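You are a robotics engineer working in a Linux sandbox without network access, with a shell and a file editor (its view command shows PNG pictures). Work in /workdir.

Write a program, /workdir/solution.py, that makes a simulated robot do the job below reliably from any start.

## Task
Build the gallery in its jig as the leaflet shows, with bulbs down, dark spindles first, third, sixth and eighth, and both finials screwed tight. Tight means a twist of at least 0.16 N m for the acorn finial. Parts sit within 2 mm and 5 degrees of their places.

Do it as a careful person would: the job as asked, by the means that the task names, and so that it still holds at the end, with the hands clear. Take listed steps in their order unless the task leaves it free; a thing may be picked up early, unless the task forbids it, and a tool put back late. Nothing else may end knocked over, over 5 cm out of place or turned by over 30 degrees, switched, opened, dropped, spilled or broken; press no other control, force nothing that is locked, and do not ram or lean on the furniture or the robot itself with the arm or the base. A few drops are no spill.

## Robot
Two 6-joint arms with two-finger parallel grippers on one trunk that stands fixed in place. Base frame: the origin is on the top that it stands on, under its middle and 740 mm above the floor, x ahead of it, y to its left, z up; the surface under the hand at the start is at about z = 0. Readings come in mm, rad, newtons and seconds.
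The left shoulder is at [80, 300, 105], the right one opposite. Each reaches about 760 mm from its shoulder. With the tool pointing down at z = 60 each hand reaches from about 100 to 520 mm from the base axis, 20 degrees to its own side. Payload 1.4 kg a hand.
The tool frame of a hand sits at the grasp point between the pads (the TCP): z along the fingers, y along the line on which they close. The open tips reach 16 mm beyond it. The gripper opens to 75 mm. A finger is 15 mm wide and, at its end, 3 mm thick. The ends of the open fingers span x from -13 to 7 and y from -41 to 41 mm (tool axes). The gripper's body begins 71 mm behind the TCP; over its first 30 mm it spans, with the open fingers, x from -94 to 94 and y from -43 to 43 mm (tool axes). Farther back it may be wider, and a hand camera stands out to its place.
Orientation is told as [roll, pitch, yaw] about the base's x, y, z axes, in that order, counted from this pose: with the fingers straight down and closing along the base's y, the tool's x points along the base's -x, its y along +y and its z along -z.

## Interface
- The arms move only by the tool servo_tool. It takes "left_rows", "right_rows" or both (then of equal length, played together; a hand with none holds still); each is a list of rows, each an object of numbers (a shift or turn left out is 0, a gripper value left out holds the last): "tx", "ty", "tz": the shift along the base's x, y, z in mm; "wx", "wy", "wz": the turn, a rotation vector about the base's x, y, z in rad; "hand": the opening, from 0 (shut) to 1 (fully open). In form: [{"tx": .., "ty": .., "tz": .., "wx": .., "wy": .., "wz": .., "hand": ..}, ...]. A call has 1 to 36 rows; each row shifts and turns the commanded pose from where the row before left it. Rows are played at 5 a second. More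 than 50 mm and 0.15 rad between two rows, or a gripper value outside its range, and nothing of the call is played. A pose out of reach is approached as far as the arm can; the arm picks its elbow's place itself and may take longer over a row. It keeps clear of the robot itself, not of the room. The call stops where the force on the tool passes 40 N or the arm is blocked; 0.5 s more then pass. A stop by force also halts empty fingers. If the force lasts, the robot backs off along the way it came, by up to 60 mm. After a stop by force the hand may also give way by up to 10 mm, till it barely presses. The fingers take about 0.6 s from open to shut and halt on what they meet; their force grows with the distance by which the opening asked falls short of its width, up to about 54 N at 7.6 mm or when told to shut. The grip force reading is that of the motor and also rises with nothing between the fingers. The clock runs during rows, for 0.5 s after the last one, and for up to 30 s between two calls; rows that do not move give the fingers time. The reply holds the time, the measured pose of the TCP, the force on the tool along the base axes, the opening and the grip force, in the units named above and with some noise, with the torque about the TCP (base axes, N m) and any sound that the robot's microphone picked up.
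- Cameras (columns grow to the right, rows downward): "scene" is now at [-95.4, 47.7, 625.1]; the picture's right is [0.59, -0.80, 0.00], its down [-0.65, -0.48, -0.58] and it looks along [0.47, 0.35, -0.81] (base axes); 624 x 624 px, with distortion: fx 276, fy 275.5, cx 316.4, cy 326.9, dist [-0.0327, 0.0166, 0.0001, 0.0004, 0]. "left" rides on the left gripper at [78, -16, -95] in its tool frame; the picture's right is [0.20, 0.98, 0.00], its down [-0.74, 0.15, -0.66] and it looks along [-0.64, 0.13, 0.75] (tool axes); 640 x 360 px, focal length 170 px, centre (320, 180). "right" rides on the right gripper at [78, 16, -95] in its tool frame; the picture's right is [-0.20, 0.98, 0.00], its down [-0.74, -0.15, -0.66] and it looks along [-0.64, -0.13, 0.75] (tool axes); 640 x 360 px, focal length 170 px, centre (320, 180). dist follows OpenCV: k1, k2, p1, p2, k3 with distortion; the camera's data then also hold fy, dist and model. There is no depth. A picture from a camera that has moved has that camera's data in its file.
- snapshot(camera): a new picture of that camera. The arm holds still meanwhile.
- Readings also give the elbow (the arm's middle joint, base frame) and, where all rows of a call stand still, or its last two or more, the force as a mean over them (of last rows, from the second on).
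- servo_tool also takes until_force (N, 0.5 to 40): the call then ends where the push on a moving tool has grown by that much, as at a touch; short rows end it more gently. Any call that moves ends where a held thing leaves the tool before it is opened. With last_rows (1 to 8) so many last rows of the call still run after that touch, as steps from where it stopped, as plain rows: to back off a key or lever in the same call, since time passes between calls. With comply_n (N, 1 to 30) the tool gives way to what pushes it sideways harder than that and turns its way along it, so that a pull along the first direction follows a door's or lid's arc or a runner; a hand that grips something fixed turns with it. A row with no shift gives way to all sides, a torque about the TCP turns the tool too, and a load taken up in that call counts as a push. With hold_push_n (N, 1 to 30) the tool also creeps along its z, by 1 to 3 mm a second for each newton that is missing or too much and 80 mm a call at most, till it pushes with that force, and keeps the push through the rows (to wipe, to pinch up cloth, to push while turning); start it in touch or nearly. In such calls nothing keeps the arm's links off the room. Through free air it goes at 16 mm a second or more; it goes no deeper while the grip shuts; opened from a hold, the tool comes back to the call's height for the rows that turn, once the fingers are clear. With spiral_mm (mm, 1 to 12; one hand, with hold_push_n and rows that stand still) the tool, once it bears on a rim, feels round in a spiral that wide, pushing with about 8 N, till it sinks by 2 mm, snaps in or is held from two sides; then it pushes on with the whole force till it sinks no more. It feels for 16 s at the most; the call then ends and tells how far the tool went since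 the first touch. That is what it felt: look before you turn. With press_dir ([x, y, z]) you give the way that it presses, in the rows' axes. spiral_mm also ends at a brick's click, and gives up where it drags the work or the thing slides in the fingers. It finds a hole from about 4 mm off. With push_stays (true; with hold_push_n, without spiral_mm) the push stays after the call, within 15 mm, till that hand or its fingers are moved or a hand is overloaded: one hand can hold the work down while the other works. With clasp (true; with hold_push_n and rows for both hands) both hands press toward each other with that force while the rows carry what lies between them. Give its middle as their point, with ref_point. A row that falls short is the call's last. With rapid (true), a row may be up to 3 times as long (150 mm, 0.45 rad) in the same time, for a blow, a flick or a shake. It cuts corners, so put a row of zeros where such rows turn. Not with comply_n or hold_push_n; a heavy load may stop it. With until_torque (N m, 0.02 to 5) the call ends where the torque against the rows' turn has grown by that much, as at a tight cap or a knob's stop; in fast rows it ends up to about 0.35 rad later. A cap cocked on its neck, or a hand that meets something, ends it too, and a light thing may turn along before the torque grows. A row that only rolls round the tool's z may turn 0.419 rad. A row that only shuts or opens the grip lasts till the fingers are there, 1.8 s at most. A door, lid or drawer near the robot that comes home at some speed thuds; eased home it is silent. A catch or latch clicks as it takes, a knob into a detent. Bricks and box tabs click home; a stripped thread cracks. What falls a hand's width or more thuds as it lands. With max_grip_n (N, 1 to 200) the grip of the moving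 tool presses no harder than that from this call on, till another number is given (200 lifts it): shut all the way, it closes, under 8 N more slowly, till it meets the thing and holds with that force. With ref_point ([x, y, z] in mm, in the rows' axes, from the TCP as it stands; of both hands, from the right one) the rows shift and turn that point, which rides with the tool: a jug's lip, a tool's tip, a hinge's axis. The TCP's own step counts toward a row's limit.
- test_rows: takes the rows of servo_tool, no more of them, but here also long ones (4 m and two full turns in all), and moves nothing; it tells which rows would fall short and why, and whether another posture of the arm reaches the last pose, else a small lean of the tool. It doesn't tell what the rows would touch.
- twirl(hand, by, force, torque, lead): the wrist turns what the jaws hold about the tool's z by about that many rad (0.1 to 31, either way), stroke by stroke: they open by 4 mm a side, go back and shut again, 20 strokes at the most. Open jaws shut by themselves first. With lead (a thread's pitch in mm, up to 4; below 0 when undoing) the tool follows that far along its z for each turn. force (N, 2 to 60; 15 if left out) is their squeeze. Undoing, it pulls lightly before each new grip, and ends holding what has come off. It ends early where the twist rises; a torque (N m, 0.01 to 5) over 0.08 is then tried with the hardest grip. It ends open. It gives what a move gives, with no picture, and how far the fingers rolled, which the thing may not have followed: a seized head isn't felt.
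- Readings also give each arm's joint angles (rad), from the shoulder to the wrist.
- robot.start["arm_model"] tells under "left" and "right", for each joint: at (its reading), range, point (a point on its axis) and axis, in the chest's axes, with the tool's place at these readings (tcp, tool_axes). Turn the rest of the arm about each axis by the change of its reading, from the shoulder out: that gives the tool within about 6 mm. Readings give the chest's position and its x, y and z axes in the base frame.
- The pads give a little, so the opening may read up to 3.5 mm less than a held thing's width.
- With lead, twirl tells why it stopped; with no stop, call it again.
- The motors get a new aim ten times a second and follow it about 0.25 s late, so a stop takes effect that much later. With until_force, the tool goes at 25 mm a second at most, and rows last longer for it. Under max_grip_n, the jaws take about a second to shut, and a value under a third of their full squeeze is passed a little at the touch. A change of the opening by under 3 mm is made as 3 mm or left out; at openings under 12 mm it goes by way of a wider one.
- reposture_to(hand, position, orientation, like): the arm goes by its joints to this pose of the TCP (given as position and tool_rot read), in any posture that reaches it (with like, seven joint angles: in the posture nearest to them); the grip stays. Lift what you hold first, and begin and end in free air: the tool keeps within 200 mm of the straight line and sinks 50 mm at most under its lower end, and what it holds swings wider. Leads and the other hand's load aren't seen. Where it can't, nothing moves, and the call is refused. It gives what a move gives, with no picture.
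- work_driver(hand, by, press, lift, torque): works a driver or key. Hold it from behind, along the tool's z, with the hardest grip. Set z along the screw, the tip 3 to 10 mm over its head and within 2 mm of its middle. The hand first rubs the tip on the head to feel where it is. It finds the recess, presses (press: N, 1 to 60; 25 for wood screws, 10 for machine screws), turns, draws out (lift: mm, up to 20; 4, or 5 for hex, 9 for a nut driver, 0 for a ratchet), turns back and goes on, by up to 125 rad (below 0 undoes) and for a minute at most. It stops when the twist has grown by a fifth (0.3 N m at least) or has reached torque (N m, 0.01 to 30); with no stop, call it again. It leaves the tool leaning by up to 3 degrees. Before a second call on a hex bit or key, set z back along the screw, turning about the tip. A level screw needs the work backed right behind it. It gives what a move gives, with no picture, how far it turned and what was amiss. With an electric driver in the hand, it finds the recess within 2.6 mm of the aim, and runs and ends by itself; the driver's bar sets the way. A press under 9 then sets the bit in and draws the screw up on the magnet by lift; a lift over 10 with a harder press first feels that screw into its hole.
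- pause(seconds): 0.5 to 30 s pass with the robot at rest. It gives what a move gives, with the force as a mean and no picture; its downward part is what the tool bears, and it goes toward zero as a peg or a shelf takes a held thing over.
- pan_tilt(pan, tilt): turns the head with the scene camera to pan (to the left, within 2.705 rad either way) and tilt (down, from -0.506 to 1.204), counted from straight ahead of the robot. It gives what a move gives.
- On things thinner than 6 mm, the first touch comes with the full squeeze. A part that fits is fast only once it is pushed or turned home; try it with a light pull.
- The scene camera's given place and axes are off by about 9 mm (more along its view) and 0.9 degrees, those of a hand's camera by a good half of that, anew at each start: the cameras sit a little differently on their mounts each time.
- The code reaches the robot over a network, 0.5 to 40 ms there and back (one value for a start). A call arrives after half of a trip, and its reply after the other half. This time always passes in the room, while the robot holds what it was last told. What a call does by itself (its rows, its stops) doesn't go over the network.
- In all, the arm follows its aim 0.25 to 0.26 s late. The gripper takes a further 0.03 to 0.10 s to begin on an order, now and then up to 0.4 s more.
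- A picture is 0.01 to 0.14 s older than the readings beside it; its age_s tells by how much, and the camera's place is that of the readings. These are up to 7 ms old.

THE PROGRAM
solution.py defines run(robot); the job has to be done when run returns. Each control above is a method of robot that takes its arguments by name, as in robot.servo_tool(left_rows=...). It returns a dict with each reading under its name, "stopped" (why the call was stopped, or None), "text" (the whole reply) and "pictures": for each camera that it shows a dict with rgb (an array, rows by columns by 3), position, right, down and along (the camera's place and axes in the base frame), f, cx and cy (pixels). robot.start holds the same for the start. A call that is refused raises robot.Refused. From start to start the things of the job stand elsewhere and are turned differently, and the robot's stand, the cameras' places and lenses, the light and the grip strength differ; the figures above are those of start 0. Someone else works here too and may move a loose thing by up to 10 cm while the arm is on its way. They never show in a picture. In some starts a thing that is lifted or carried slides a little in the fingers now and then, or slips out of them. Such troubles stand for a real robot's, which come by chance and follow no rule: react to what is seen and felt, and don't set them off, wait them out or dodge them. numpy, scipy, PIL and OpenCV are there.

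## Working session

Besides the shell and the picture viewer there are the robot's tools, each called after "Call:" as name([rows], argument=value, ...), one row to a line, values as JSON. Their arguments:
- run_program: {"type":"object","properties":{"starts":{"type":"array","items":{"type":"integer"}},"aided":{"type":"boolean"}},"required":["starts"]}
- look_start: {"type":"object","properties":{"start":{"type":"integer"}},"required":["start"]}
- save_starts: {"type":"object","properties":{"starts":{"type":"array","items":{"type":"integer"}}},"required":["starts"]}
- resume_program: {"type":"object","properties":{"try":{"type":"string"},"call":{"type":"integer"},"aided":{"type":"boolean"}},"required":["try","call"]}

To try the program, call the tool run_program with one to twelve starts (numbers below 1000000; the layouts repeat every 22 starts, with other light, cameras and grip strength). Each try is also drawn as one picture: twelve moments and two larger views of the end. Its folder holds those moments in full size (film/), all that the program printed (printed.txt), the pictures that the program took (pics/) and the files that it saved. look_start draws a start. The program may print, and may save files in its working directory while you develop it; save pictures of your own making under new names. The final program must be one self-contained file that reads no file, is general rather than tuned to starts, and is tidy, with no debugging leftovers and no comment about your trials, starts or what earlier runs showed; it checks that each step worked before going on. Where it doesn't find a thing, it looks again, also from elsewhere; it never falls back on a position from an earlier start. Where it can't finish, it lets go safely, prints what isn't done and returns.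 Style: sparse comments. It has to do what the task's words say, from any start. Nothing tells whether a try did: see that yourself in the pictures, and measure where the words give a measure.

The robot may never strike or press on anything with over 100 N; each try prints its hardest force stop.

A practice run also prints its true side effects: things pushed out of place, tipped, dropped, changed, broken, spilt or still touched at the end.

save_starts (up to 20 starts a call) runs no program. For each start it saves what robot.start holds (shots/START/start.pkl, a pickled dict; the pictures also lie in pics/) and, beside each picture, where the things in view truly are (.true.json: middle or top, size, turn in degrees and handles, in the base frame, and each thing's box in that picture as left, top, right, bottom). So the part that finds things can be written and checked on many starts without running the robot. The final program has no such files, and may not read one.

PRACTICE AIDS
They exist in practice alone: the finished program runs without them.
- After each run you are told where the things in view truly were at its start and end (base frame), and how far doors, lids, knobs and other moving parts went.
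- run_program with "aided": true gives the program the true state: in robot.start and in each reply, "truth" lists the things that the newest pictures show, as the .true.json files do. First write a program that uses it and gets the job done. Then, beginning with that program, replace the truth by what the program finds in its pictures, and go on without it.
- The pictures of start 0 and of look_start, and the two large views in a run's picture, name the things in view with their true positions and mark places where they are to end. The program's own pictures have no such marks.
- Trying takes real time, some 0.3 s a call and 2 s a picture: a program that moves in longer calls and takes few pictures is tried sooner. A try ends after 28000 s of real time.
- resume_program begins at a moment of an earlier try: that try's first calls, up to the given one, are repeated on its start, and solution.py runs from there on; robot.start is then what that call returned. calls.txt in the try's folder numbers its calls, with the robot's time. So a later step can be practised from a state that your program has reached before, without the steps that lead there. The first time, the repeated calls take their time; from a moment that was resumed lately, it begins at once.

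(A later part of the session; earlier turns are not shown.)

```bash
cd /workdir && grep -n "TRIAL\|RESULT\|PLAN\|LETGO\|stopped\|heard\|Trying\|INSPECT\|VERIFY\|SEEKOVER\|PICK\|no way\|Traceback\|Trouble" runs/046_start403/log.txt | cut -c1-230 | head -170
```

```text
2:PLAN post [ 77. 836.  11.] lean 91 left tilt -50 cost 2.9 z [-0.11  0.64 -0.76] yz 0.00 direct 0.2s
9:TRIAL B2 [0.3 0.2 0. ] h 76.3 ['-0.9/-0.9', '-0.3/-0.5', '-1.1/-0.5'] stuck
11:TRIAL S [ 0.3 -0.8  0. ] h 76.3 ['-0.5/-0.6', '-0.7/-0.4', '-0.8/-0.6'] stuck
13:TRIAL C [0.5 0.4 0. ] h 76.3 ['-0.3/-0.3', '-0.5/-0.2', '-0.5/-0.3'] stuck
15:TRIAL natural pass [-0.2  0.   0. ] 74.7
17:TRIAL B3 [-0.  -0.2  0. ] h 76.3 ['-0.5/-0.3', '-0.0/-0.3', '-0.2/-0.4'] stuck
19:TRIAL B2 [-0.6  0.5  0. ] h 76.3 ['-0.3/-0.1', '-0.2/-0.1', '-0.2/-0.1'] stuck
21:TRIAL natural pass [-0.8  0.4  0. ] 74.6
23:TRIAL S [-0.1 -1.4  0. ] h 76.3 ['-0.6/-1.9', '-0.3/0.2', '0.1/0.1'] stuck
25:TRIAL C [-0.2  1.   0. ] h 76.4 ['0.0/0.4', '-0.3/0.1', '0.3/0.3'] stuck
27:TRIAL B3 [-0.1 -0.4  0. ] h 76.6 ['0.0/-1.4', '-0.2/-0.0', '-0.0/0.1'] stuck
29:TRIAL B2 [1.5 0.  0. ] h 76.8 ['-0.6/-0.5', '-0.3/-0.3', '-0.5/-0.3'] stuck
31:TRIAL S [-0.1  0.4  0. ] h 76.9 ['-1.1/-1.9', '-0.1/-0.4', '0.0/-0.2'] stuck
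33:TRIAL C [ 0.7 -0.6  0. ] h 77.0 ['-0.1/-0.3', '-0.0/-0.3', '-0.1/-0.2'] stuck
35:TRIAL natural pass [-1.1  0.2  0. ] 74.8
37:TRIAL B3 [1.  0.2 0. ] h 77.0 ['-0.3/-0.1', '0.4/-0.0', '-0.2/-0.1'] stuck
39:TRIAL B2 [-0.1  0.1  0. ] h 77.3 ['-0.4/-0.4', '-0.0/-0.2', '-0.3/-0.2'] stuck
41:TRIAL S [-0.7 -1.2  0. ] h 76.9 ['-0.4/-1.9', '-0.8/-1.6', '0.2/0.0'] stuck
43:TRIAL C [0.3 0.9 0. ] h 77.2 ['-0.2/-0.0', '-0.1/0.0', '0.1/0.4'] stuck
45:TRIAL B3 [-0.3  1.1  0. ] h 77.4 ['-0.5/-0.4', '-0.2/-0.5', '-0.4/-0.3'] stuck
47:TRIAL B2 [-0.1 -0.3  0. ] h 77.1 ['-0.5/-0.2', '-0.5/-0.2', '-0.1/0.0'] stuck
49:TRIAL S [ 0.5 -0.9  0. ] h 77.9 ['-0.8/-0.7', '-0.7/-0.9', '-0.8/-1.0'] stuck
51:TRIAL natural pass [-0.5 -1.1  0. ] 74.8
53:TRIAL C [-1.   0.5  0. ] h 77.1 ['-0.0/-0.0', '-0.3/-1.2', '0.6/0.4'] stuck
55:TRIAL B3 [ 0.1 -0.1  0. ] h 77.5 ['0.1/-2.3', '-0.6/-0.7', '-0.3/-0.2'] stuck
56:RESULT {'B2': [9, 9, 9, 9, 9], 'S': [9, 9, 9, 9, 9], 'C': [9, 9, 9, 9, 9], 'B3': [9, 9, 9, 9, 9]}
85:LETGO post left 0.7 [0.07 1.17 0.  ] match 0.83
93:VERIFY spindle False 0.04
94:INSPECT fl 0.3 0.5 | s1 0.1 -1.0 | s2 0.4 -0.9 | s3 - | s4 0.3 -1.0 | s5 0.4 -0.7 | s6 0.5 -1.1 | s7 0.5 -0.2 | s8 0.7 -0.4 | e1 0.3 0.1 | e2 1.3 -0.5 | tl - | f1 - | f2 -
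98:SEEKOVER spindle highest 0 views 3 11 -> lost
103:PICK spindle [165. 171.   8.] axis [-1.   -0.03  0.02] lean 89 rating 0.44 100 0 2.9s
107:PICK spindle [140. 176.  34.] axis [ 1.   -0.03 -0.02] lean 91 rating 0.27 28 26 25 32 24 3.4s
108:PICK spindle none  4.4s
117:PICK spindle [132. 598.  17.] axis [-1.   -0.08 -0.02] lean 91 rating 0.56 54 53 53 60 64 7.2s
121:PICK spindle [141. 598.  17.] axis [-1.   -0.07 -0.02] lean 91 rating 0.44 56 48 53 57 59 26 31 23 6.3s
122:PICK spindle [292. 598.  17.] axis [ 1.   -0.02 -0.01] lean 91 rating 0.52 37 51 74 73 48 56 66 58 34 24 8.9s
126:PICK spindle [308. 600.  17.] axis [ 1.   -0.06 -0.02] lean 91 rating 0.45 45 52 68 24 58 49 57 61 17 33 34 9.0s
127:PICK spindle [317. 601.  17.] axis [ 1.   -0.06 -0.02] lean 91 rating 0.43 40 51 38 59 54 43 54 52 24 37 40 7.4s
131:PICK spindle [312. 601.  17.] axis [ 1.   -0.09 -0.02] lean 91 rating 0.45 40 53 70 50 55 48 53 55 22 30 32 9.4s
132:PICK spindle [-58. 327.  23.] axis [ 0.52  0.84 -0.12] lean 97 rating 0.29 31 7.5s
135:PICK spindle [-25. 340.  43.] axis [0.35 0.26 0.9 ] lean 26 rating 0.19 48 6 9 3.0s
136:PICK spindle [ 216. -303.   33.] axis [-0.78 -0.57 -0.26] lean 105 rating 0.59 64 4.7s
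140:PICK spindle [ 249. -314.   42.] axis [-0.91  0.33  0.24] lean 76 rating 0.50 48 53 55 46 3.8s
141:PLAN spindle [ 249. -314.   42.] lean 76 right tilt -60 cost 3.8 z [ 0.14 -0.51 -0.85] yz -0.49 STOP [175.  20.  12.] [-0.  0.  1.] 3.8s
146:VERIFY spindle False 0.12
147:Trying again: the spindle is not where it was.
152:PICK spindle [ 321. -330.    8.] axis [ 0.   -1.   -0.02] lean 91 rating 0.48 39 43 57 55 3.5s
156:PICK spindle [ 326. -345.   45.] axis [-0.51  0.24  0.83] lean 34 rating 0.49 53 55 63 35 60 35 37 5.3s
157:PLAN spindle [ 326. -345.   45.] lean 34 left tilt 40 cost 0.7 z [ 0.41 -0.8  -0.44] yz 0.48 direct 0.5s
162:VERIFY spindle False 0.30
163:Trying again: the spindle is not where it was.
168:PICK spindle [ 167. -314.   24.] axis [0.68 0.17 0.71] lean 45 rating 0.26 32 27 20 23 4.3s
172:PICK spindle [ 147. -290.   46.] axis [0.94 0.33 0.07] lean 86 rating 0.44 38 41 27 17 53 55 49 6.3s
173:PICK spindle [ 295. -323.   27.] axis [ 1.   -0.03  0.03] lean 88 rating 0.41 57 47 28 25 40 48 47 7.6s
177:PICK spindle [ 307. -354.   16.] axis [0.98 0.12 0.15] lean 81 rating 0.48 46 65 40 35 45 55 43 56 56 39 8.3s
178:PICK spindle [ 360. -330.   24.] axis [1.   0.08 0.01] lean 89 rating 0.46 48 31 43 40 44 56 53 47 57 45 11.7s
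182:PICK spindle [ 341. -336.   21.] axis [-0.99 -0.03 -0.11] lean 97 rating 0.40 46 43 37 36 36 42 31 50 49 39 52 36 32 11.9s
183:PLAN spindle [ 341. -336.   21.] lean 97 right tilt -50 cost 3.4 z [ 0.73 -0.19 -0.66] yz -0.27 STOP [119.  94.  12.] [-0.  0.  1.] 4.3s
188:VERIFY spindle False 0.32
189:Trying again: the spindle is not where it was.
194:PICK spindle [ 489. -320.    8.] axis [ 0.06  1.   -0.02] lean 91 rating 0.45 36 45 52 51 4.1s
198:PICK spindle [ 483. -320.   51.] axis [-0.76  0.49  0.42] lean 65 rating 0.51 55 23 71 70 51 38 32 7.0s
199:PICK spindle [ 459. -321.   39.] axis [ 0.61  0.54 -0.58] lean 125 rating 0.46 45 51 64 62 26 42 34 7.1s
203:PICK spindle [ 437. -341.   48.] axis [-0.09  0.52  0.85] lean 32 rating 0.47 66 54 35 41 46 46 44 62 44 45 10.3s
204:PLAN spindle [ 437. -341.   48.] lean 32 right tilt 50 cost 1.0 z [ 0.78 -0.09 -0.62] yz -0.52 direct 0.6s
209:VERIFY spindle False 0.35
210:Trying again: the spindle is not where it was.
215:PICK spindle [ 566. -325.    8.] axis [ 0.08 -1.   -0.02] lean 91 rating 0.62 59 60 63 71 4.9s
219:PICK spindle [ 580. -311.    8.] axis [ 0.07 -1.   -0.02] lean 91 rating 0.52 51 51 55 57 54 49 49 6.8s
220:PICK spindle [ 587. -309.    8.] axis [-0.19 -0.98 -0.02] lean 91 rating 0.50 55 46 50 46 57 51 50 8.0s
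224:PICK spindle [ 581. -330.    8.] axis [ 0.02 -1.   -0.02] lean 91 rating 0.55 58 59 70 72 46 51 51 49 47 44 9.4s
225:PICK spindle [ 289. -327.   35.] axis [0.16 0.55 0.82] lean 35 rating 0.24 26 8.8s
229:PICK spindle [ 303. -328.   46.] axis [-0.22  0.77  0.6 ] lean 53 rating 0.45 43 28 22 35 57 54 48 6.9s
230:PICK spindle [ 589. -277.    8.] axis [ 0.17  0.98 -0.02] lean 91 rating 0.37 42 52 23 26 30 44 40 36 21 24 65 43 41 13.5s
234:PICK spindle [ 619. -293.   19.] axis [-0.2   0.98  0.02] lean 89 rating 0.42 53 65 52 59 28 26 42 34 35 29 48 55 61 43 30 33 15.1s
239:PICK spindle [ 257. -133.   15.] axis [ 0.99 -0.11 -0.04] lean 92 rating 0.47 47 51 5.8s
243:PICK spindle none  3.1s
244:PICK spindle [ 631. -154.    8.] axis [-0.18  0.98 -0.02] lean 91 rating 0.57 45 57 70 68 51 57 72 51 61 28 9.5s
248:PICK spindle [ 625. -116.    7.] axis [-0.03 -1.   -0.01] lean 91 rating 0.49 57 52 61 37 52 67 49 82 42 27 33 40 10.1s
249:PICK spindle [ 633. -103.    8.] axis [-0.15  0.99 -0.02] lean 91 rating 0.48 56 58 60 43 59 65 43 62 33 37 27 34 43 10.8s
253:PICK spindle [632. -79.   8.] axis [-0.17  0.99 -0.02] lean 91 rating 0.52 55 64 69 49 72 63 32 60 48 25 46 36 54 9.4s
254:PICK spindle [ 632. -129.    8.] axis [-0.14 -0.99 -0.02] lean 91 rating 0.49 49 68 55 52 54 70 47 71 33 37 35 35 36 12.7s
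258:PICK spindle [ 634. -138.    8.] axis [ 0.02 -1.   -0.01] lean 90 rating 0.52 55 72 68 45 62 73 47 51 28 44 36 51 47 10.4s
259:PICK spindle [ 633. -155.    8.] axis [-0.01  1.   -0.02] lean 91 rating 0.63 65 44 77 69 61 5.4s
263:PICK spindle [ 632. -119.    8.] axis [ 0.02 -1.   -0.02] lean 91 rating 0.53 70 35 77 66 67 33 35 45 7.3s
264:PICK spindle [614.  -3.   8.] axis [ 0.08 -1.   -0.03] lean 92 rating 0.57 59 57 77 51 79 34 42 64 7.8s
269:PICK spindle [613.   8.   8.] axis [-0.01 -1.   -0.02] lean 91 rating 0.55 60 57 50 66 61 39 46 53 46 59 9.5s
270:PICK spindle [634. -92.   8.] axis [-0.13  0.99 -0.02] lean 91 rating 0.47 67 45 69 56 68 29 36 46 31 35 10.2s
276:PICK spindle [634. -87.   8.] axis [-0.14  0.99 -0.02] lean 91 rating 0.45 67 47 69 65 59 27 36 45 29 31 31 41 50 11.0s
277:PICK spindle [ 634. -123.    8.] axis [-0.18 -0.98 -0.02] lean 91 rating 0.43 71 35 71 65 68 30 28 43 24 30 27 30 34 12.1s
278:  [1088] stopped: stopped in row 7 (right hand): the force on the tool passed its limit at 40 N (the readings are from after the stop); the commanded pose is now the measured one
286:PICK spindle [633. -97.   8.] axis [-0.01  1.   -0.01] lean 91 rating 0.44 68 45 74 55 64 33 36 43 39 29 29 31 41 32 48 13.2s
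287:  [1093] stopped: stopped in row 2 (right hand): the arm was blocked; the commanded pose is now the measured one
290:Trying again: the arm was stopped on its way.
299:PICK spindle [ 581. -326.   45.] axis [-0.54 -0.73  0.43] lean 65 rating 0.59 44 60 65 69 4.6s
309:PICK spindle [ 583. -331.    8.] axis [ 0.   -1.   -0.02] lean 91 rating 0.58 68 59 70 72 41 51 50 6.9s
310:PICK spindle [ 270. -329.   44.] axis [-0.51  0.58  0.63] lean 51 rating 0.30 32 7.7s
318:PICK spindle [ 274. -357.   52.] axis [-0.87  0.4   0.29] lean 73 rating 0.40 34 40 30 16 57 41 37 6.0s
319:PICK spindle [ 595. -296.    8.] axis [ 0.16  0.99 -0.02] lean 91 rating 0.41 31 39 51 52 26 43 33 47 59 54 11.3s
326:PICK spindle [ 627. -303.   18.] axis [ 0.02  0.98 -0.21] lean 102 rating 0.48 43 71 57 64 49 38 42 56 57 70 40 35 30 12.1s
327:PICK spindle [ 593. -273.    8.] axis [-0.19  0.98 -0.03] lean 92 rating 0.35 39 41 32 55 26 27 28 60 57 53 23 20 31 13.5s
334:PICK spindle [ 594. -253.    8.] axis [ 0.17  0.99 -0.02] lean 91 rating 0.37 38 53 39 54 20 32 30 47 28 41 35 20 45 33 16.0s
343:PICK spindle [634. -95.   8.] axis [-0.18  0.98 -0.02] lean 91 rating 0.59 57 67 69 50 63 56 7.7s
350:PICK spindle [634. -81.   8.] axis [-0.15  0.99 -0.02] lean 91 rating 0.53 45 69 71 54 64 58 28 46 52 9.0s
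351:Trying again: there is no grasp for the spindle.
352:Trying again: there is no grasp for the spindle.
353:Trying again: there is no grasp for the spindle.
354:Trying again: there is no grasp for the spindle.
355:Trying again: there is no grasp for the spindle.
356:Traceback (most recent call last):
376:    raise Trouble(f'there is no grasp for the {thing.kind}')
377:<run_path>.Trouble: there is no grasp for the spindle
```

View /workdir/runs/046_start403/film.png

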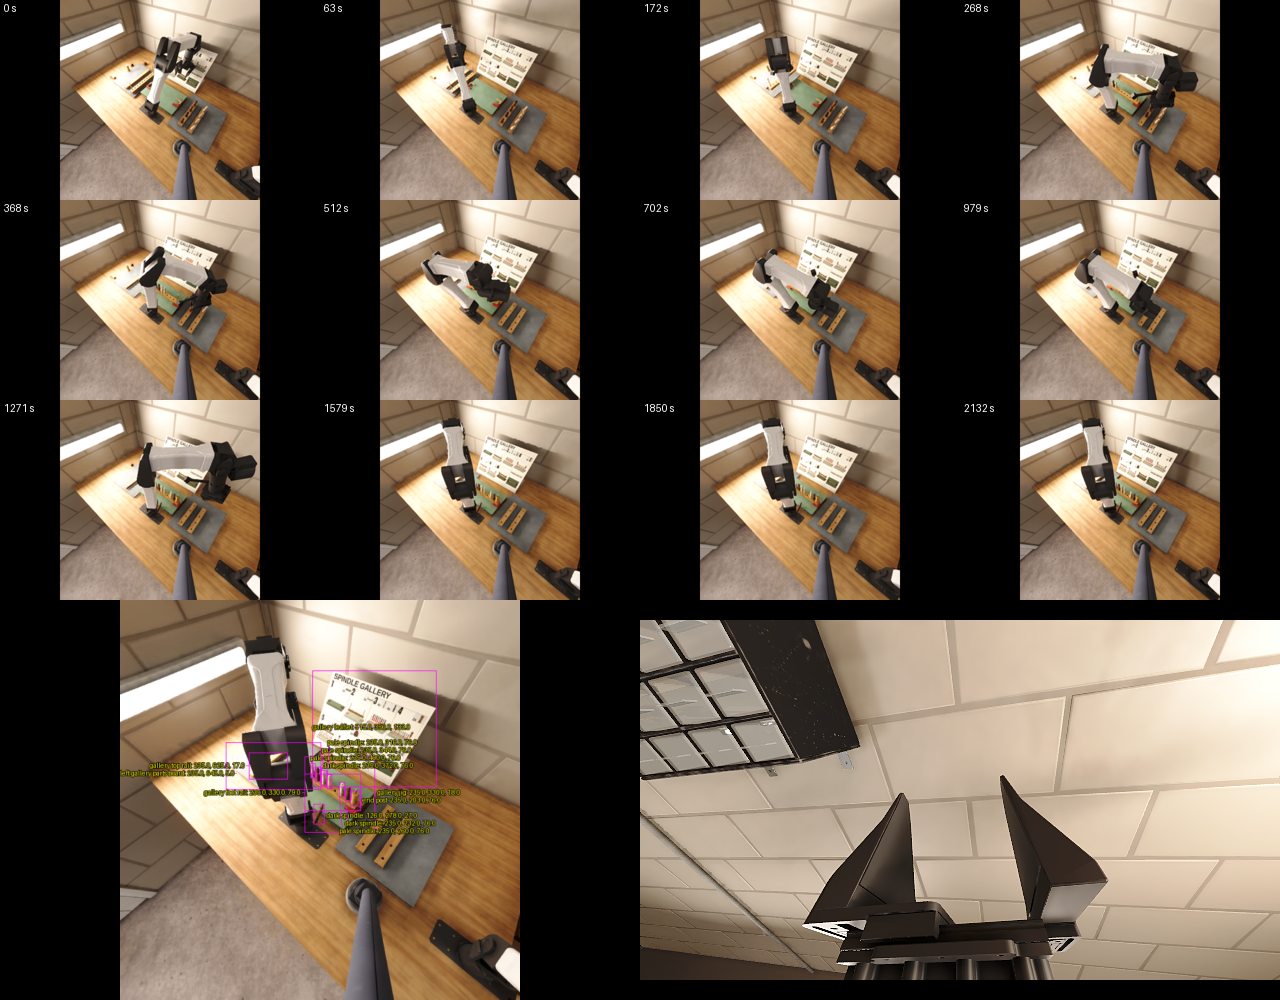

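```bash
cd /workdir && sed -n '2,92p' runs/046_start403/log.txt | grep "look\|LETGO" | cut -c1-175 | sed 's/\[[-0-9. ]*\] ji/ji/' | head -60; sed -n '270,292p' runs/046_start403/log.txt | cut -c1-200; grep -n "def on_table" -A12 src/*.py; grep -n "class Room" -A40 src/f_planner.py
```

```text
  look 1 [336] t498 [-0.8  0.1  0.4  0.8 -0.3  3.1] po80 bo94 
  look 2 [339] t500 [ 0.1 -0.  -0.1 -0.3 -0.1  0.2] po80 bo100 
  look 3 [346] t514 ji91 fo80 *po91 st89 sp72 sp88 sp80 sp65 sp70 sp87 sp84 sp86 le100 [ 0.6 -0.2  0.2  2.2 17.4  2.6]
  look 4 [348] t516 ji98 fo62 po78 *po88 st90 sp84 sp83 sp81 sp63 sp82 sp87 sp84 sp73 le96 [ 0.3 -0.  -0.   0.3  4.5  0.4]
  look 5 [355] t521 ji94 fo57 po82 *po91 st89 sp73 sp79 sp83 sp48 sp83 sp74 sp72 sp84 le100 [ 0.4  0.2  0.2 -2.   8.9 -2.2]
  look 6 [372] t539 ji92 fo59 po82 *po89 st86 sp80 sp88 sp73 sp48 sp86 sp77 sp74 sp89 le100 [-0.   0.1 -0.2 -1.7 -2.7 -1.8]
  look 7 [386] t567 ji92 fo55 po80 *po92 st86 sp76 sp79 sp78 sp48 sp85 sp74 sp78 sp86 le100 [ 0.2  0.   0.  -0.7  3.  -0.7]
  look 8 [400] t596 ji94 fo59 po84 *po89 st87 sp71 sp83 sp76 sp51 sp82 sp79 sp78 sp80 le100 [-0.1  0.1 -0.3 -1.  -5.7 -1.1]
  look 9 [404] t599 ji92 fo48 po82 *po89 st87 sp79 sp78 sp83 sp52 sp84 sp84 sp75 sp79 le100 [ 0.1  0.1 -0.  -1.3  1.4 -1.5]
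  look 10 [421] t620 ji96 fo53 po82 *po89 st85 sp78 sp78 sp74 sp51 sp84 sp87 sp72 sp80 le100 [ 0.2  0.   0.  -0.6  2.4 -0.6]
  look 11 [438] t638 ji96 fo46 po85 *po93 st88 sp81 sp76 sp76 sp45 sp88 sp83 sp76 sp87 le100 [-0.   0.  -0.2 -0.2 -2.7 -0.3]
  look 12 [442] t641 ji92 fo48 po82 *po91 st89 sp83 sp80 sp76 sp46 sp86 sp88 sp74 sp86 le100 [-0.  -0.  -0.2 -0.1 -2.3 -0.1]
  look 13 [456] t669 ji92 fo51 po85 *po93 st87 sp83 sp81 sp75 sp46 sp88 sp75 sp81 sp89 le100 [ 0.1 -0.  -0.   0.4  1.6  0.4]
  look 14 [470] t698 ji93 fo60 po88 *po91 st87 sp80 sp79 sp78 sp47 sp88 sp84 sp72 sp85 le100 [ 0.2  0.   0.  -0.2  2.3 -0.3]
  look 15 [487] t718 ji93 fo50 po87 *po89 st88 sp81 sp80 sp80 sp52 sp84 sp83 sp82 sp90 le100 [ 0.   0.  -0.1 -0.1 -1.6 -0.1]
  look 16 [504] t736 ji94 fo53 po86 *po95 st89 sp85 sp79 sp73 sp53 sp89 sp84 sp75 sp88 le100 [-0.1  0.  -0.2 -0.1 -3.9 -0.2]
  look 17 [518] t764 ji92 fo56 po88 *po93 st88 sp86 sp76 sp74 sp49 sp88 sp72 sp80 sp86 le100 [-0.1 -0.  -0.2  0.1 -4.3  0.1]
  look 18 [532] t793 ji93 fo56 po86 *po96 st86 sp86 sp78 sp73 sp54 sp82 sp78 sp79 sp86 le100 [ 0.1 -0.1 -0.1  1.2  0.1  1.2]
  look 19 [536] t796 ji92 fo53 po88 *po96 st89 sp84 sp72 sp81 sp58 sp88 sp82 sp80 sp86 le100 [ 0.1 -0.   0.   0.3  2.   0.2]
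  look 20 [553] t816 ji91 fo59 po89 *po96 st88 sp85 sp81 sp67 sp52 sp84 sp75 sp80 sp76 le100 [-0.  -0.  -0.1  0.5 -1.7  0.4]
  look 21 [570] t834 ji93 fo54 po87 *po95 st86 sp83 sp81 sp67 sp57 sp86 sp83 sp79 sp87 le100 [ 0.   0.  -0.1 -0.4 -0.5 -0.5]
  look 22 [584] t862 ji89 fo57 po87 *po94 st85 sp85 sp84 sp72 sp53 sp87 sp78 sp72 sp85 le100 [-0.1  0.  -0.2 -0.5 -2.8 -0.6]
  look 23 [598] t892 ji92 fo67 po83 *po95 st86 sp82 sp83 sp66 sp55 sp86 sp81 sp69 sp84 le100 [ 0.2 -0.   0.1  0.   3.7 -0.1]
  look 24 [615] t912 ji91 fo51 po90 *po95 st90 sp84 sp79 sp73 sp52 sp83 sp78 sp79 sp87 le100 [-0.   0.1 -0.1 -1.  -1.4 -1.1]
  look 25 [632] t929 ji94 fo52 po89 *po91 st88 sp88 sp77 sp78 sp60 sp85 sp83 sp82 sp85 le100 [ 0.1  0.   0.1 -0.4  2.7 -0.4]
  look 26 [646] t958 ji91 fo51 po90 *po95 st86 sp86 sp76 sp67 sp53 sp85 sp83 sp77 sp90 le100 [-0.  -0.  -0.1  0.1 -2.3  0.1]
  look 27 [650] t961 ji91 fo60 po84 *po91 st88 sp85 sp73 sp82 sp53 sp83 sp83 sp80 sp90 le100 [ 0.1  0.2  0.1 -1.9  2.6 -2. ]
  look 28 [664] t990 ji94 fo55 po90 *po91 st85 sp83 sp81 sp74 sp52 sp88 sp78 sp79 sp91 le100 [ 0.1 -0.1 -0.   1.5  0.6  1.5]
  look 29 [681] t1010 ji92 fo54 po91 *po95 st86 sp85 sp80 sp75 sp60 sp83 sp37 sp80 sp88 le100 [-0.1  0.1 -0.2 -1.  -4.  -1.1]
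  look 30 [703] t1033 ji80 fo71 po100 *po76 st90 sp89 sp62 sp77 sp57 sp86 sp10 sp69 sp67 le100 [ 1.7 -0.1  1.7  0.9 43.   1.5]
  look 31 [710] t1040 ji86 fo76 po95 po83 st89 sp82 sp50 sp84 sp66 sp86 sp10 sp87 sp59 le100 
LETGO post left 0.7 [0.07 1.17 0.  ] match 0.83
  look 32 [713] t1046 ji82 fo76 po70 st94 sp81 sp93 sp61 sp88 sp82 sp8 sp92 sp47 le66 bo100 
  look 33 [715] t1049 ji87 fo74 to80 po72 po69 fi71 fi60 st94 sp92 sp70 sp66 sp81 sp83 sp5 sp87 sp67 le100 bo81 
  look 34 [717] t1052 ji86 fo63 to85 po52 fi70 sp73 sp77 sp80 sp74 sp88 sp6 sp80 le74 bo83 
  look 35 [720] t1056 ji77 fo68 to71 po79 po66 fi85 fi80 st97 sp93 sp63 sp87 sp88 sp89 sp4 sp79 sp86 le100 bo86 
  look 36 [723] t1059 ji87 fo75 to70 po72 po65 fi56 st94 sp86 sp80 sp75 sp93 sp76 sp8 sp88 sp57 le67 bo100 
  look 37 [727] t1065 ji79 fo78 to64 po53 po60 fi21 st90 sp75 sp82 sp74 sp51 sp77 sp4 sp79 sp88 le100 bo78 
PICK spindle [634. -92.   8.] axis [-0.13  0.99 -0.02] lean 91 rating 0.47 67 45 69 56 68 29 36 46 31 35 10.2s
  [1082] the right forearm leant on something, up to 23 N
  look 151 [1083] t1926 [0. 0. 0. 0. 0. 0.]  
  look 152 [1085] t1928 [0. 0. 0. 0. 0. 0.]  
  [1086] the right forearm leant on something, up to 5 N
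  look 153 [1087] t1931 [-2.1 -3.5  2.   2.5  0.2 -1.9] ji79 fo68 to67 po39 po77 fi34 fi54 st89 sp96 sp76 sp75 sp58 sp59 sp68 sp90 le15 bo40 
PICK spindle [634. -87.   8.] axis [-0.14  0.99 -0.02] lean 91 rating 0.45 67 47 69 65 59 27 36 45 29 31 31 41 50 11.0s
PICK spindle [ 634. -123.    8.] axis [-0.18 -0.98 -0.02] lean 91 rating 0.43 71 35 71 65 68 30 28 43 24 30 27 30 34 12.1s
  [1088] stopped: stopped in row 7 (right hand): the force on the tool passed its limit at 40 N (the readings are from after the stop); the commanded pose is now the measured one
  [1088] the right forearm leant on something, up to 11 N
  [1088] stops so far: 1, the hardest at 40 N
  [1089] stops so far: 1, the hardest at 40 N
  look 154 [1090] t1958 [0. 0. 0. 0. 0. 0.]  
  [1091] the right forearm leant on something, up to 30 N
  [1091] stops so far: 1, the hardest at 40 N
  look 155 [1092] t1961 [-2.1  1.1 -0.1 -0.3  8.9  3.6] ji78 fo57 to34 po100 po69 fi55 fi57 st74 sp73 sp87 sp58 sp88 sp59 sp79 sp90 le15 bo67 
PICK spindle [633. -97.   8.] axis [-0.01  1.   -0.01] lean 91 rating 0.44 68 45 74 55 64 33 36 43 39 29 29 31 41 32 48 13.2s
  [1093] stopped: stopped in row 2 (right hand): the arm was blocked; the commanded pose is now the measured one
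  [1093] the right forearm leant on something, up to 36 N
  [1093] stops so far: 2, the hardest at 40 N
Trying again: the arm was stopped on its way.
  [1094] stops so far: 2, the hardest at 40 N
  look 156 [1095] t1980 [0. 0. 0. 0. 0. 0.]  
src/g_search.py:19:def on_table(points):
src/g_search.py-20-    near = norm(np.c_[points[:, 0], np.abs(points[:, 1])] - base_of(1)[:2]) < REACH
src/g_search.py-21-    return near & (np.abs(points[:, :2] - TABLE.mean(0)) < np.ptp(TABLE, axis=0) / 2).all(1)
src/g_search.py-22-
src/g_search.py-23-
src/g_search.py-24-def around(spot, radius):
src/g_search.py-25-    return lambda points: norm(points[:, :2] - spot[:2]) < radius
src/g_search.py-26-
src/g_search.py-27-
src/g_search.py-28-def level(things, points):
src/g_search.py-29-    """The height of the table, or of the board or jig on it, under these points."""
src/g_search.py-30-    z = np.zeros(len(points))
src/g_search.py-31-    for thing in things:
9:class Room:
10-    """The solids that a hand has to keep clear of."""
11-
12-    def __init__(self, things, arms=()):
13-        rows = [(np.eye(4), solid) for solid in (*FRAME, BEYOND_TABLE)]
14-        rows += [(t.T, solid) for t in things for solid in t.shape.solids]
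15-        rows += [(pose(centre), (0, 0, 0, r, r, r, 1)) for arm in arms for centre, r in zip(*arm.balls())]
16-        self.centre = np.array([carry(T, solid[:3]) for T, solid in rows])
17-        self.axes = np.array([T[:3, :3] for T, _ in rows])
18-        self.half = np.array([solid[3:6] for _, solid in rows], float)
19-        self.round = np.array([solid[6] > 0 for _, solid in rows])
20-
21-    def distances(self, points, among=slice(None)):
22-        v = np.abs((points - self.centre[among, None]) @ self.axes[among])
23-        drums = self.round[among]
24-        v[drums, :, 0], v[drums, :, 1] = np.hypot(v[drums, :, 0], v[drums, :, 1]), -1e3
25-        v -= self.half[among, None]
26-        return norm(np.maximum(v, 0)) + np.minimum(v.max(2), 0)
27-
28-    def clearance(self, points, radii=0.0, most=30):
29-        middle = (points.min(0) + points.max(0)) / 2
30-        near = self.distances(middle[None])[:, 0] < (norm(points - middle) + radii).max() + most
31-        least = min((points[:, 2] - radii).min(), most)
32-        return min(least, (self.distances(points, near) - radii).min()) if near.any() else least
33-
34-    def hand_clearance(self, T, side, width, most=30):
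35-        return min(self.clearance(carry(T, balls[:, :3]), balls[:, 3], most) for balls in hand_balls(side, round(width)))
36-
37-
38-def arm_room(room, q, side):
39-    """How far an arm keeps from the room and from its own hand, beyond what a route needs."""
40-    T, points, axes = chain(q, side)
41-    return min(room.clearance(*arm_balls(points, axes, side), 50) - 15, elbow_room(T, points, side))
42-
43-
44-def raised(q, side, by, backward=0):
45-    """A posture with the hand higher up: leaning outward and drawn inward as far as wrist and elbow need."""
46-    T = chain(q, side)[0]
47-    T = shifted(T, unit(Z - backward * T[:3, 2]) * by)
48-    for _ in range(70):
49-        up, out = joints(T, side), outward(T, side)
```

```bash
cd /workdir && R=runs/046_start403; python dev/mont.py $R/ov028.jpg $R/ov029.jpg $R/ov030.jpg $R/ov151.jpg $R/ov153.jpg $R/ov154.jpg -c 2 -s 0.62 -o /tmp/m.png; sed -n 1,18p src/g_search.py; sed -n 1,8p src/f_planner.py; sed -n 44,104p src/f_planner.py; grep -h "leant\|leaned" runs/*/log.txt | wc -l; grep -l "leant" runs/*/log.txt
```

```text
# ---------------------------------------------------------------- finding things in pictures

TABLE, REACH = np.array([(-60, -330), (740, 920)]), 670
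LEVELS = {'board': BOARD_TOP, 'stand': BOARD_TOP, 'jig': JIG_TOP}
SMALL = ('spindle', 'post', 'finial')


def lying(tilt, radius, middle):
    return pose(Z * radius) @ spin(Y * tilt) @ pose(Z * -middle)


# How things rest: a small one on whatever is under it, a large one above the table.
RESTS = {'spindle': [lying(0, 39, 39), lying(1.59, 7.7, 39)],
         'post': [lying(0, 30, 30), lying(1.57, 11.7, 30)],
         'finial': [lying(0, 14, 14), lying(1.57, 13.7, 14), lying(1.91, 12.9, 14)],
         'foot rail': [pose(), pose(Z * BOARD_TOP)], 'top rail': [pose(), pose(Z * BOARD_TOP)]}


# ---------------------------------------------------------------- planning

# Solids are a centre, half sizes, and whether they are round. These are the robot's mast and pedestals, with a margin.
FRAME = np.array([(0, 0, 350, 22, 22, 350, 1), (0, 0, 20, 55, 55, 20, 1), (60, 300, 70, 52, 52, 70, 1),
                  (60, -300, 70, 52, 52, 70, 1), (60, 300, 0, 45, 155, 45, 0), (60, -300, 0, 45, 155, 45, 0)], float)
BEYOND_TABLE = (500, -700, 0, 700, 300, 220, 0)


def raised(q, side, by, backward=0):
    """A posture with the hand higher up: leaning outward and drawn inward as far as wrist and elbow need."""
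    T = chain(q, side)[0]
    T = shifted(T, unit(Z - backward * T[:3, 2]) * by)
    for _ in range(70):
        up, out = joints(T, side), outward(T, side)
        if up[2] < min(q[2], 0.6):
            T = shifted(T, out * -3)
        elif overhang(up) < 45:
            T = shifted(T, out * 3)
        elif up[3] > HIGH[3] - 0.04:
            T = about(T[:3, 3], np.cross(out, Z) * 0.02) @ T
        else:
            return np.clip(up, LOW + 0.02, HIGH - 0.02)
    return q


def route(arm, room, goal, widths, load):
    """Legs of postures (up, across, down) with room to spare for hand, forearm and load, or None."""
    start, side, stand = joints(arm.sent, arm.side), arm.side, arm.stand()

    def measure(q):
        T, points, axes = chain(q + arm.offsets(gravity(*chain(q, side))), side)
        T = stand @ T
        spare = [room.hand_clearance(T, side, width, 50) for width in widths]
        spare += [room.clearance(*arm_balls(points, axes, side), 50), elbow_room(T, points, side) + 12]
        return min(spare + [room.clearance(carry(T, points), 0, 50) for points in load])

    def passes(a, b, wanted):
        probe = [chain(q, side)[0] for q in np.linspace(a, b, 5)]
        sweep = 4 * max(norm(g[:3]) + 90 * norm(g[3:]) for g in map(gap, probe, probe[1:])) + 1e-6
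        share = 0.0
        while share < 1:
            spare = measure(a + (b - a) * share) - wanted
            if spare < 0:
                return False
            share += (spare + 4) / sweep
        return True

    def ladder(q):
        rungs = [(q, measure(q))]
        for lift in (25, 30, 35, 40, 50, 60):
            ups = (raised(q, side, lift, backward) for backward in (0, 1, 9))
            q = next((up for up in ups if passes(q, up, min(rungs[0][1] - 2.5, 5))), None)
            if q is None:
                break
            rungs.append((q, measure(q)))
        return rungs

    ups, downs = ladder(start), ladder(goal)
    pairs = sorted(product(range(len(ups)), range(len(downs))), key=lambda ij: sum(ij) + max(ij))
    for wanted, (i, j) in product((22, 12), pairs):
        (a, spare_a), (b, spare_b) = ups[i], downs[j]
        near, far = sorted((a, b), key=lambda q: norm((chain(q, side)[0][:3, 3] - base_of(side))[:2]))
        drawn_in = np.r_[0.8 * far[0] + 0.2 * near[0], near[1:]]
        for way in ([a, b], [a, drawn_in, b]):
            if min(spare_a, spare_b) > wanted + 2 and all(passes(p, q, wanted) for p, q in zip(way, way[1:])):
                return [[q for q, _ in ups[1:i + 1]], *([q] for q in way[1:]), [q for q, _ in downs[:j]][::-1]]
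    return None


6
runs/046_start403/log.txt
```

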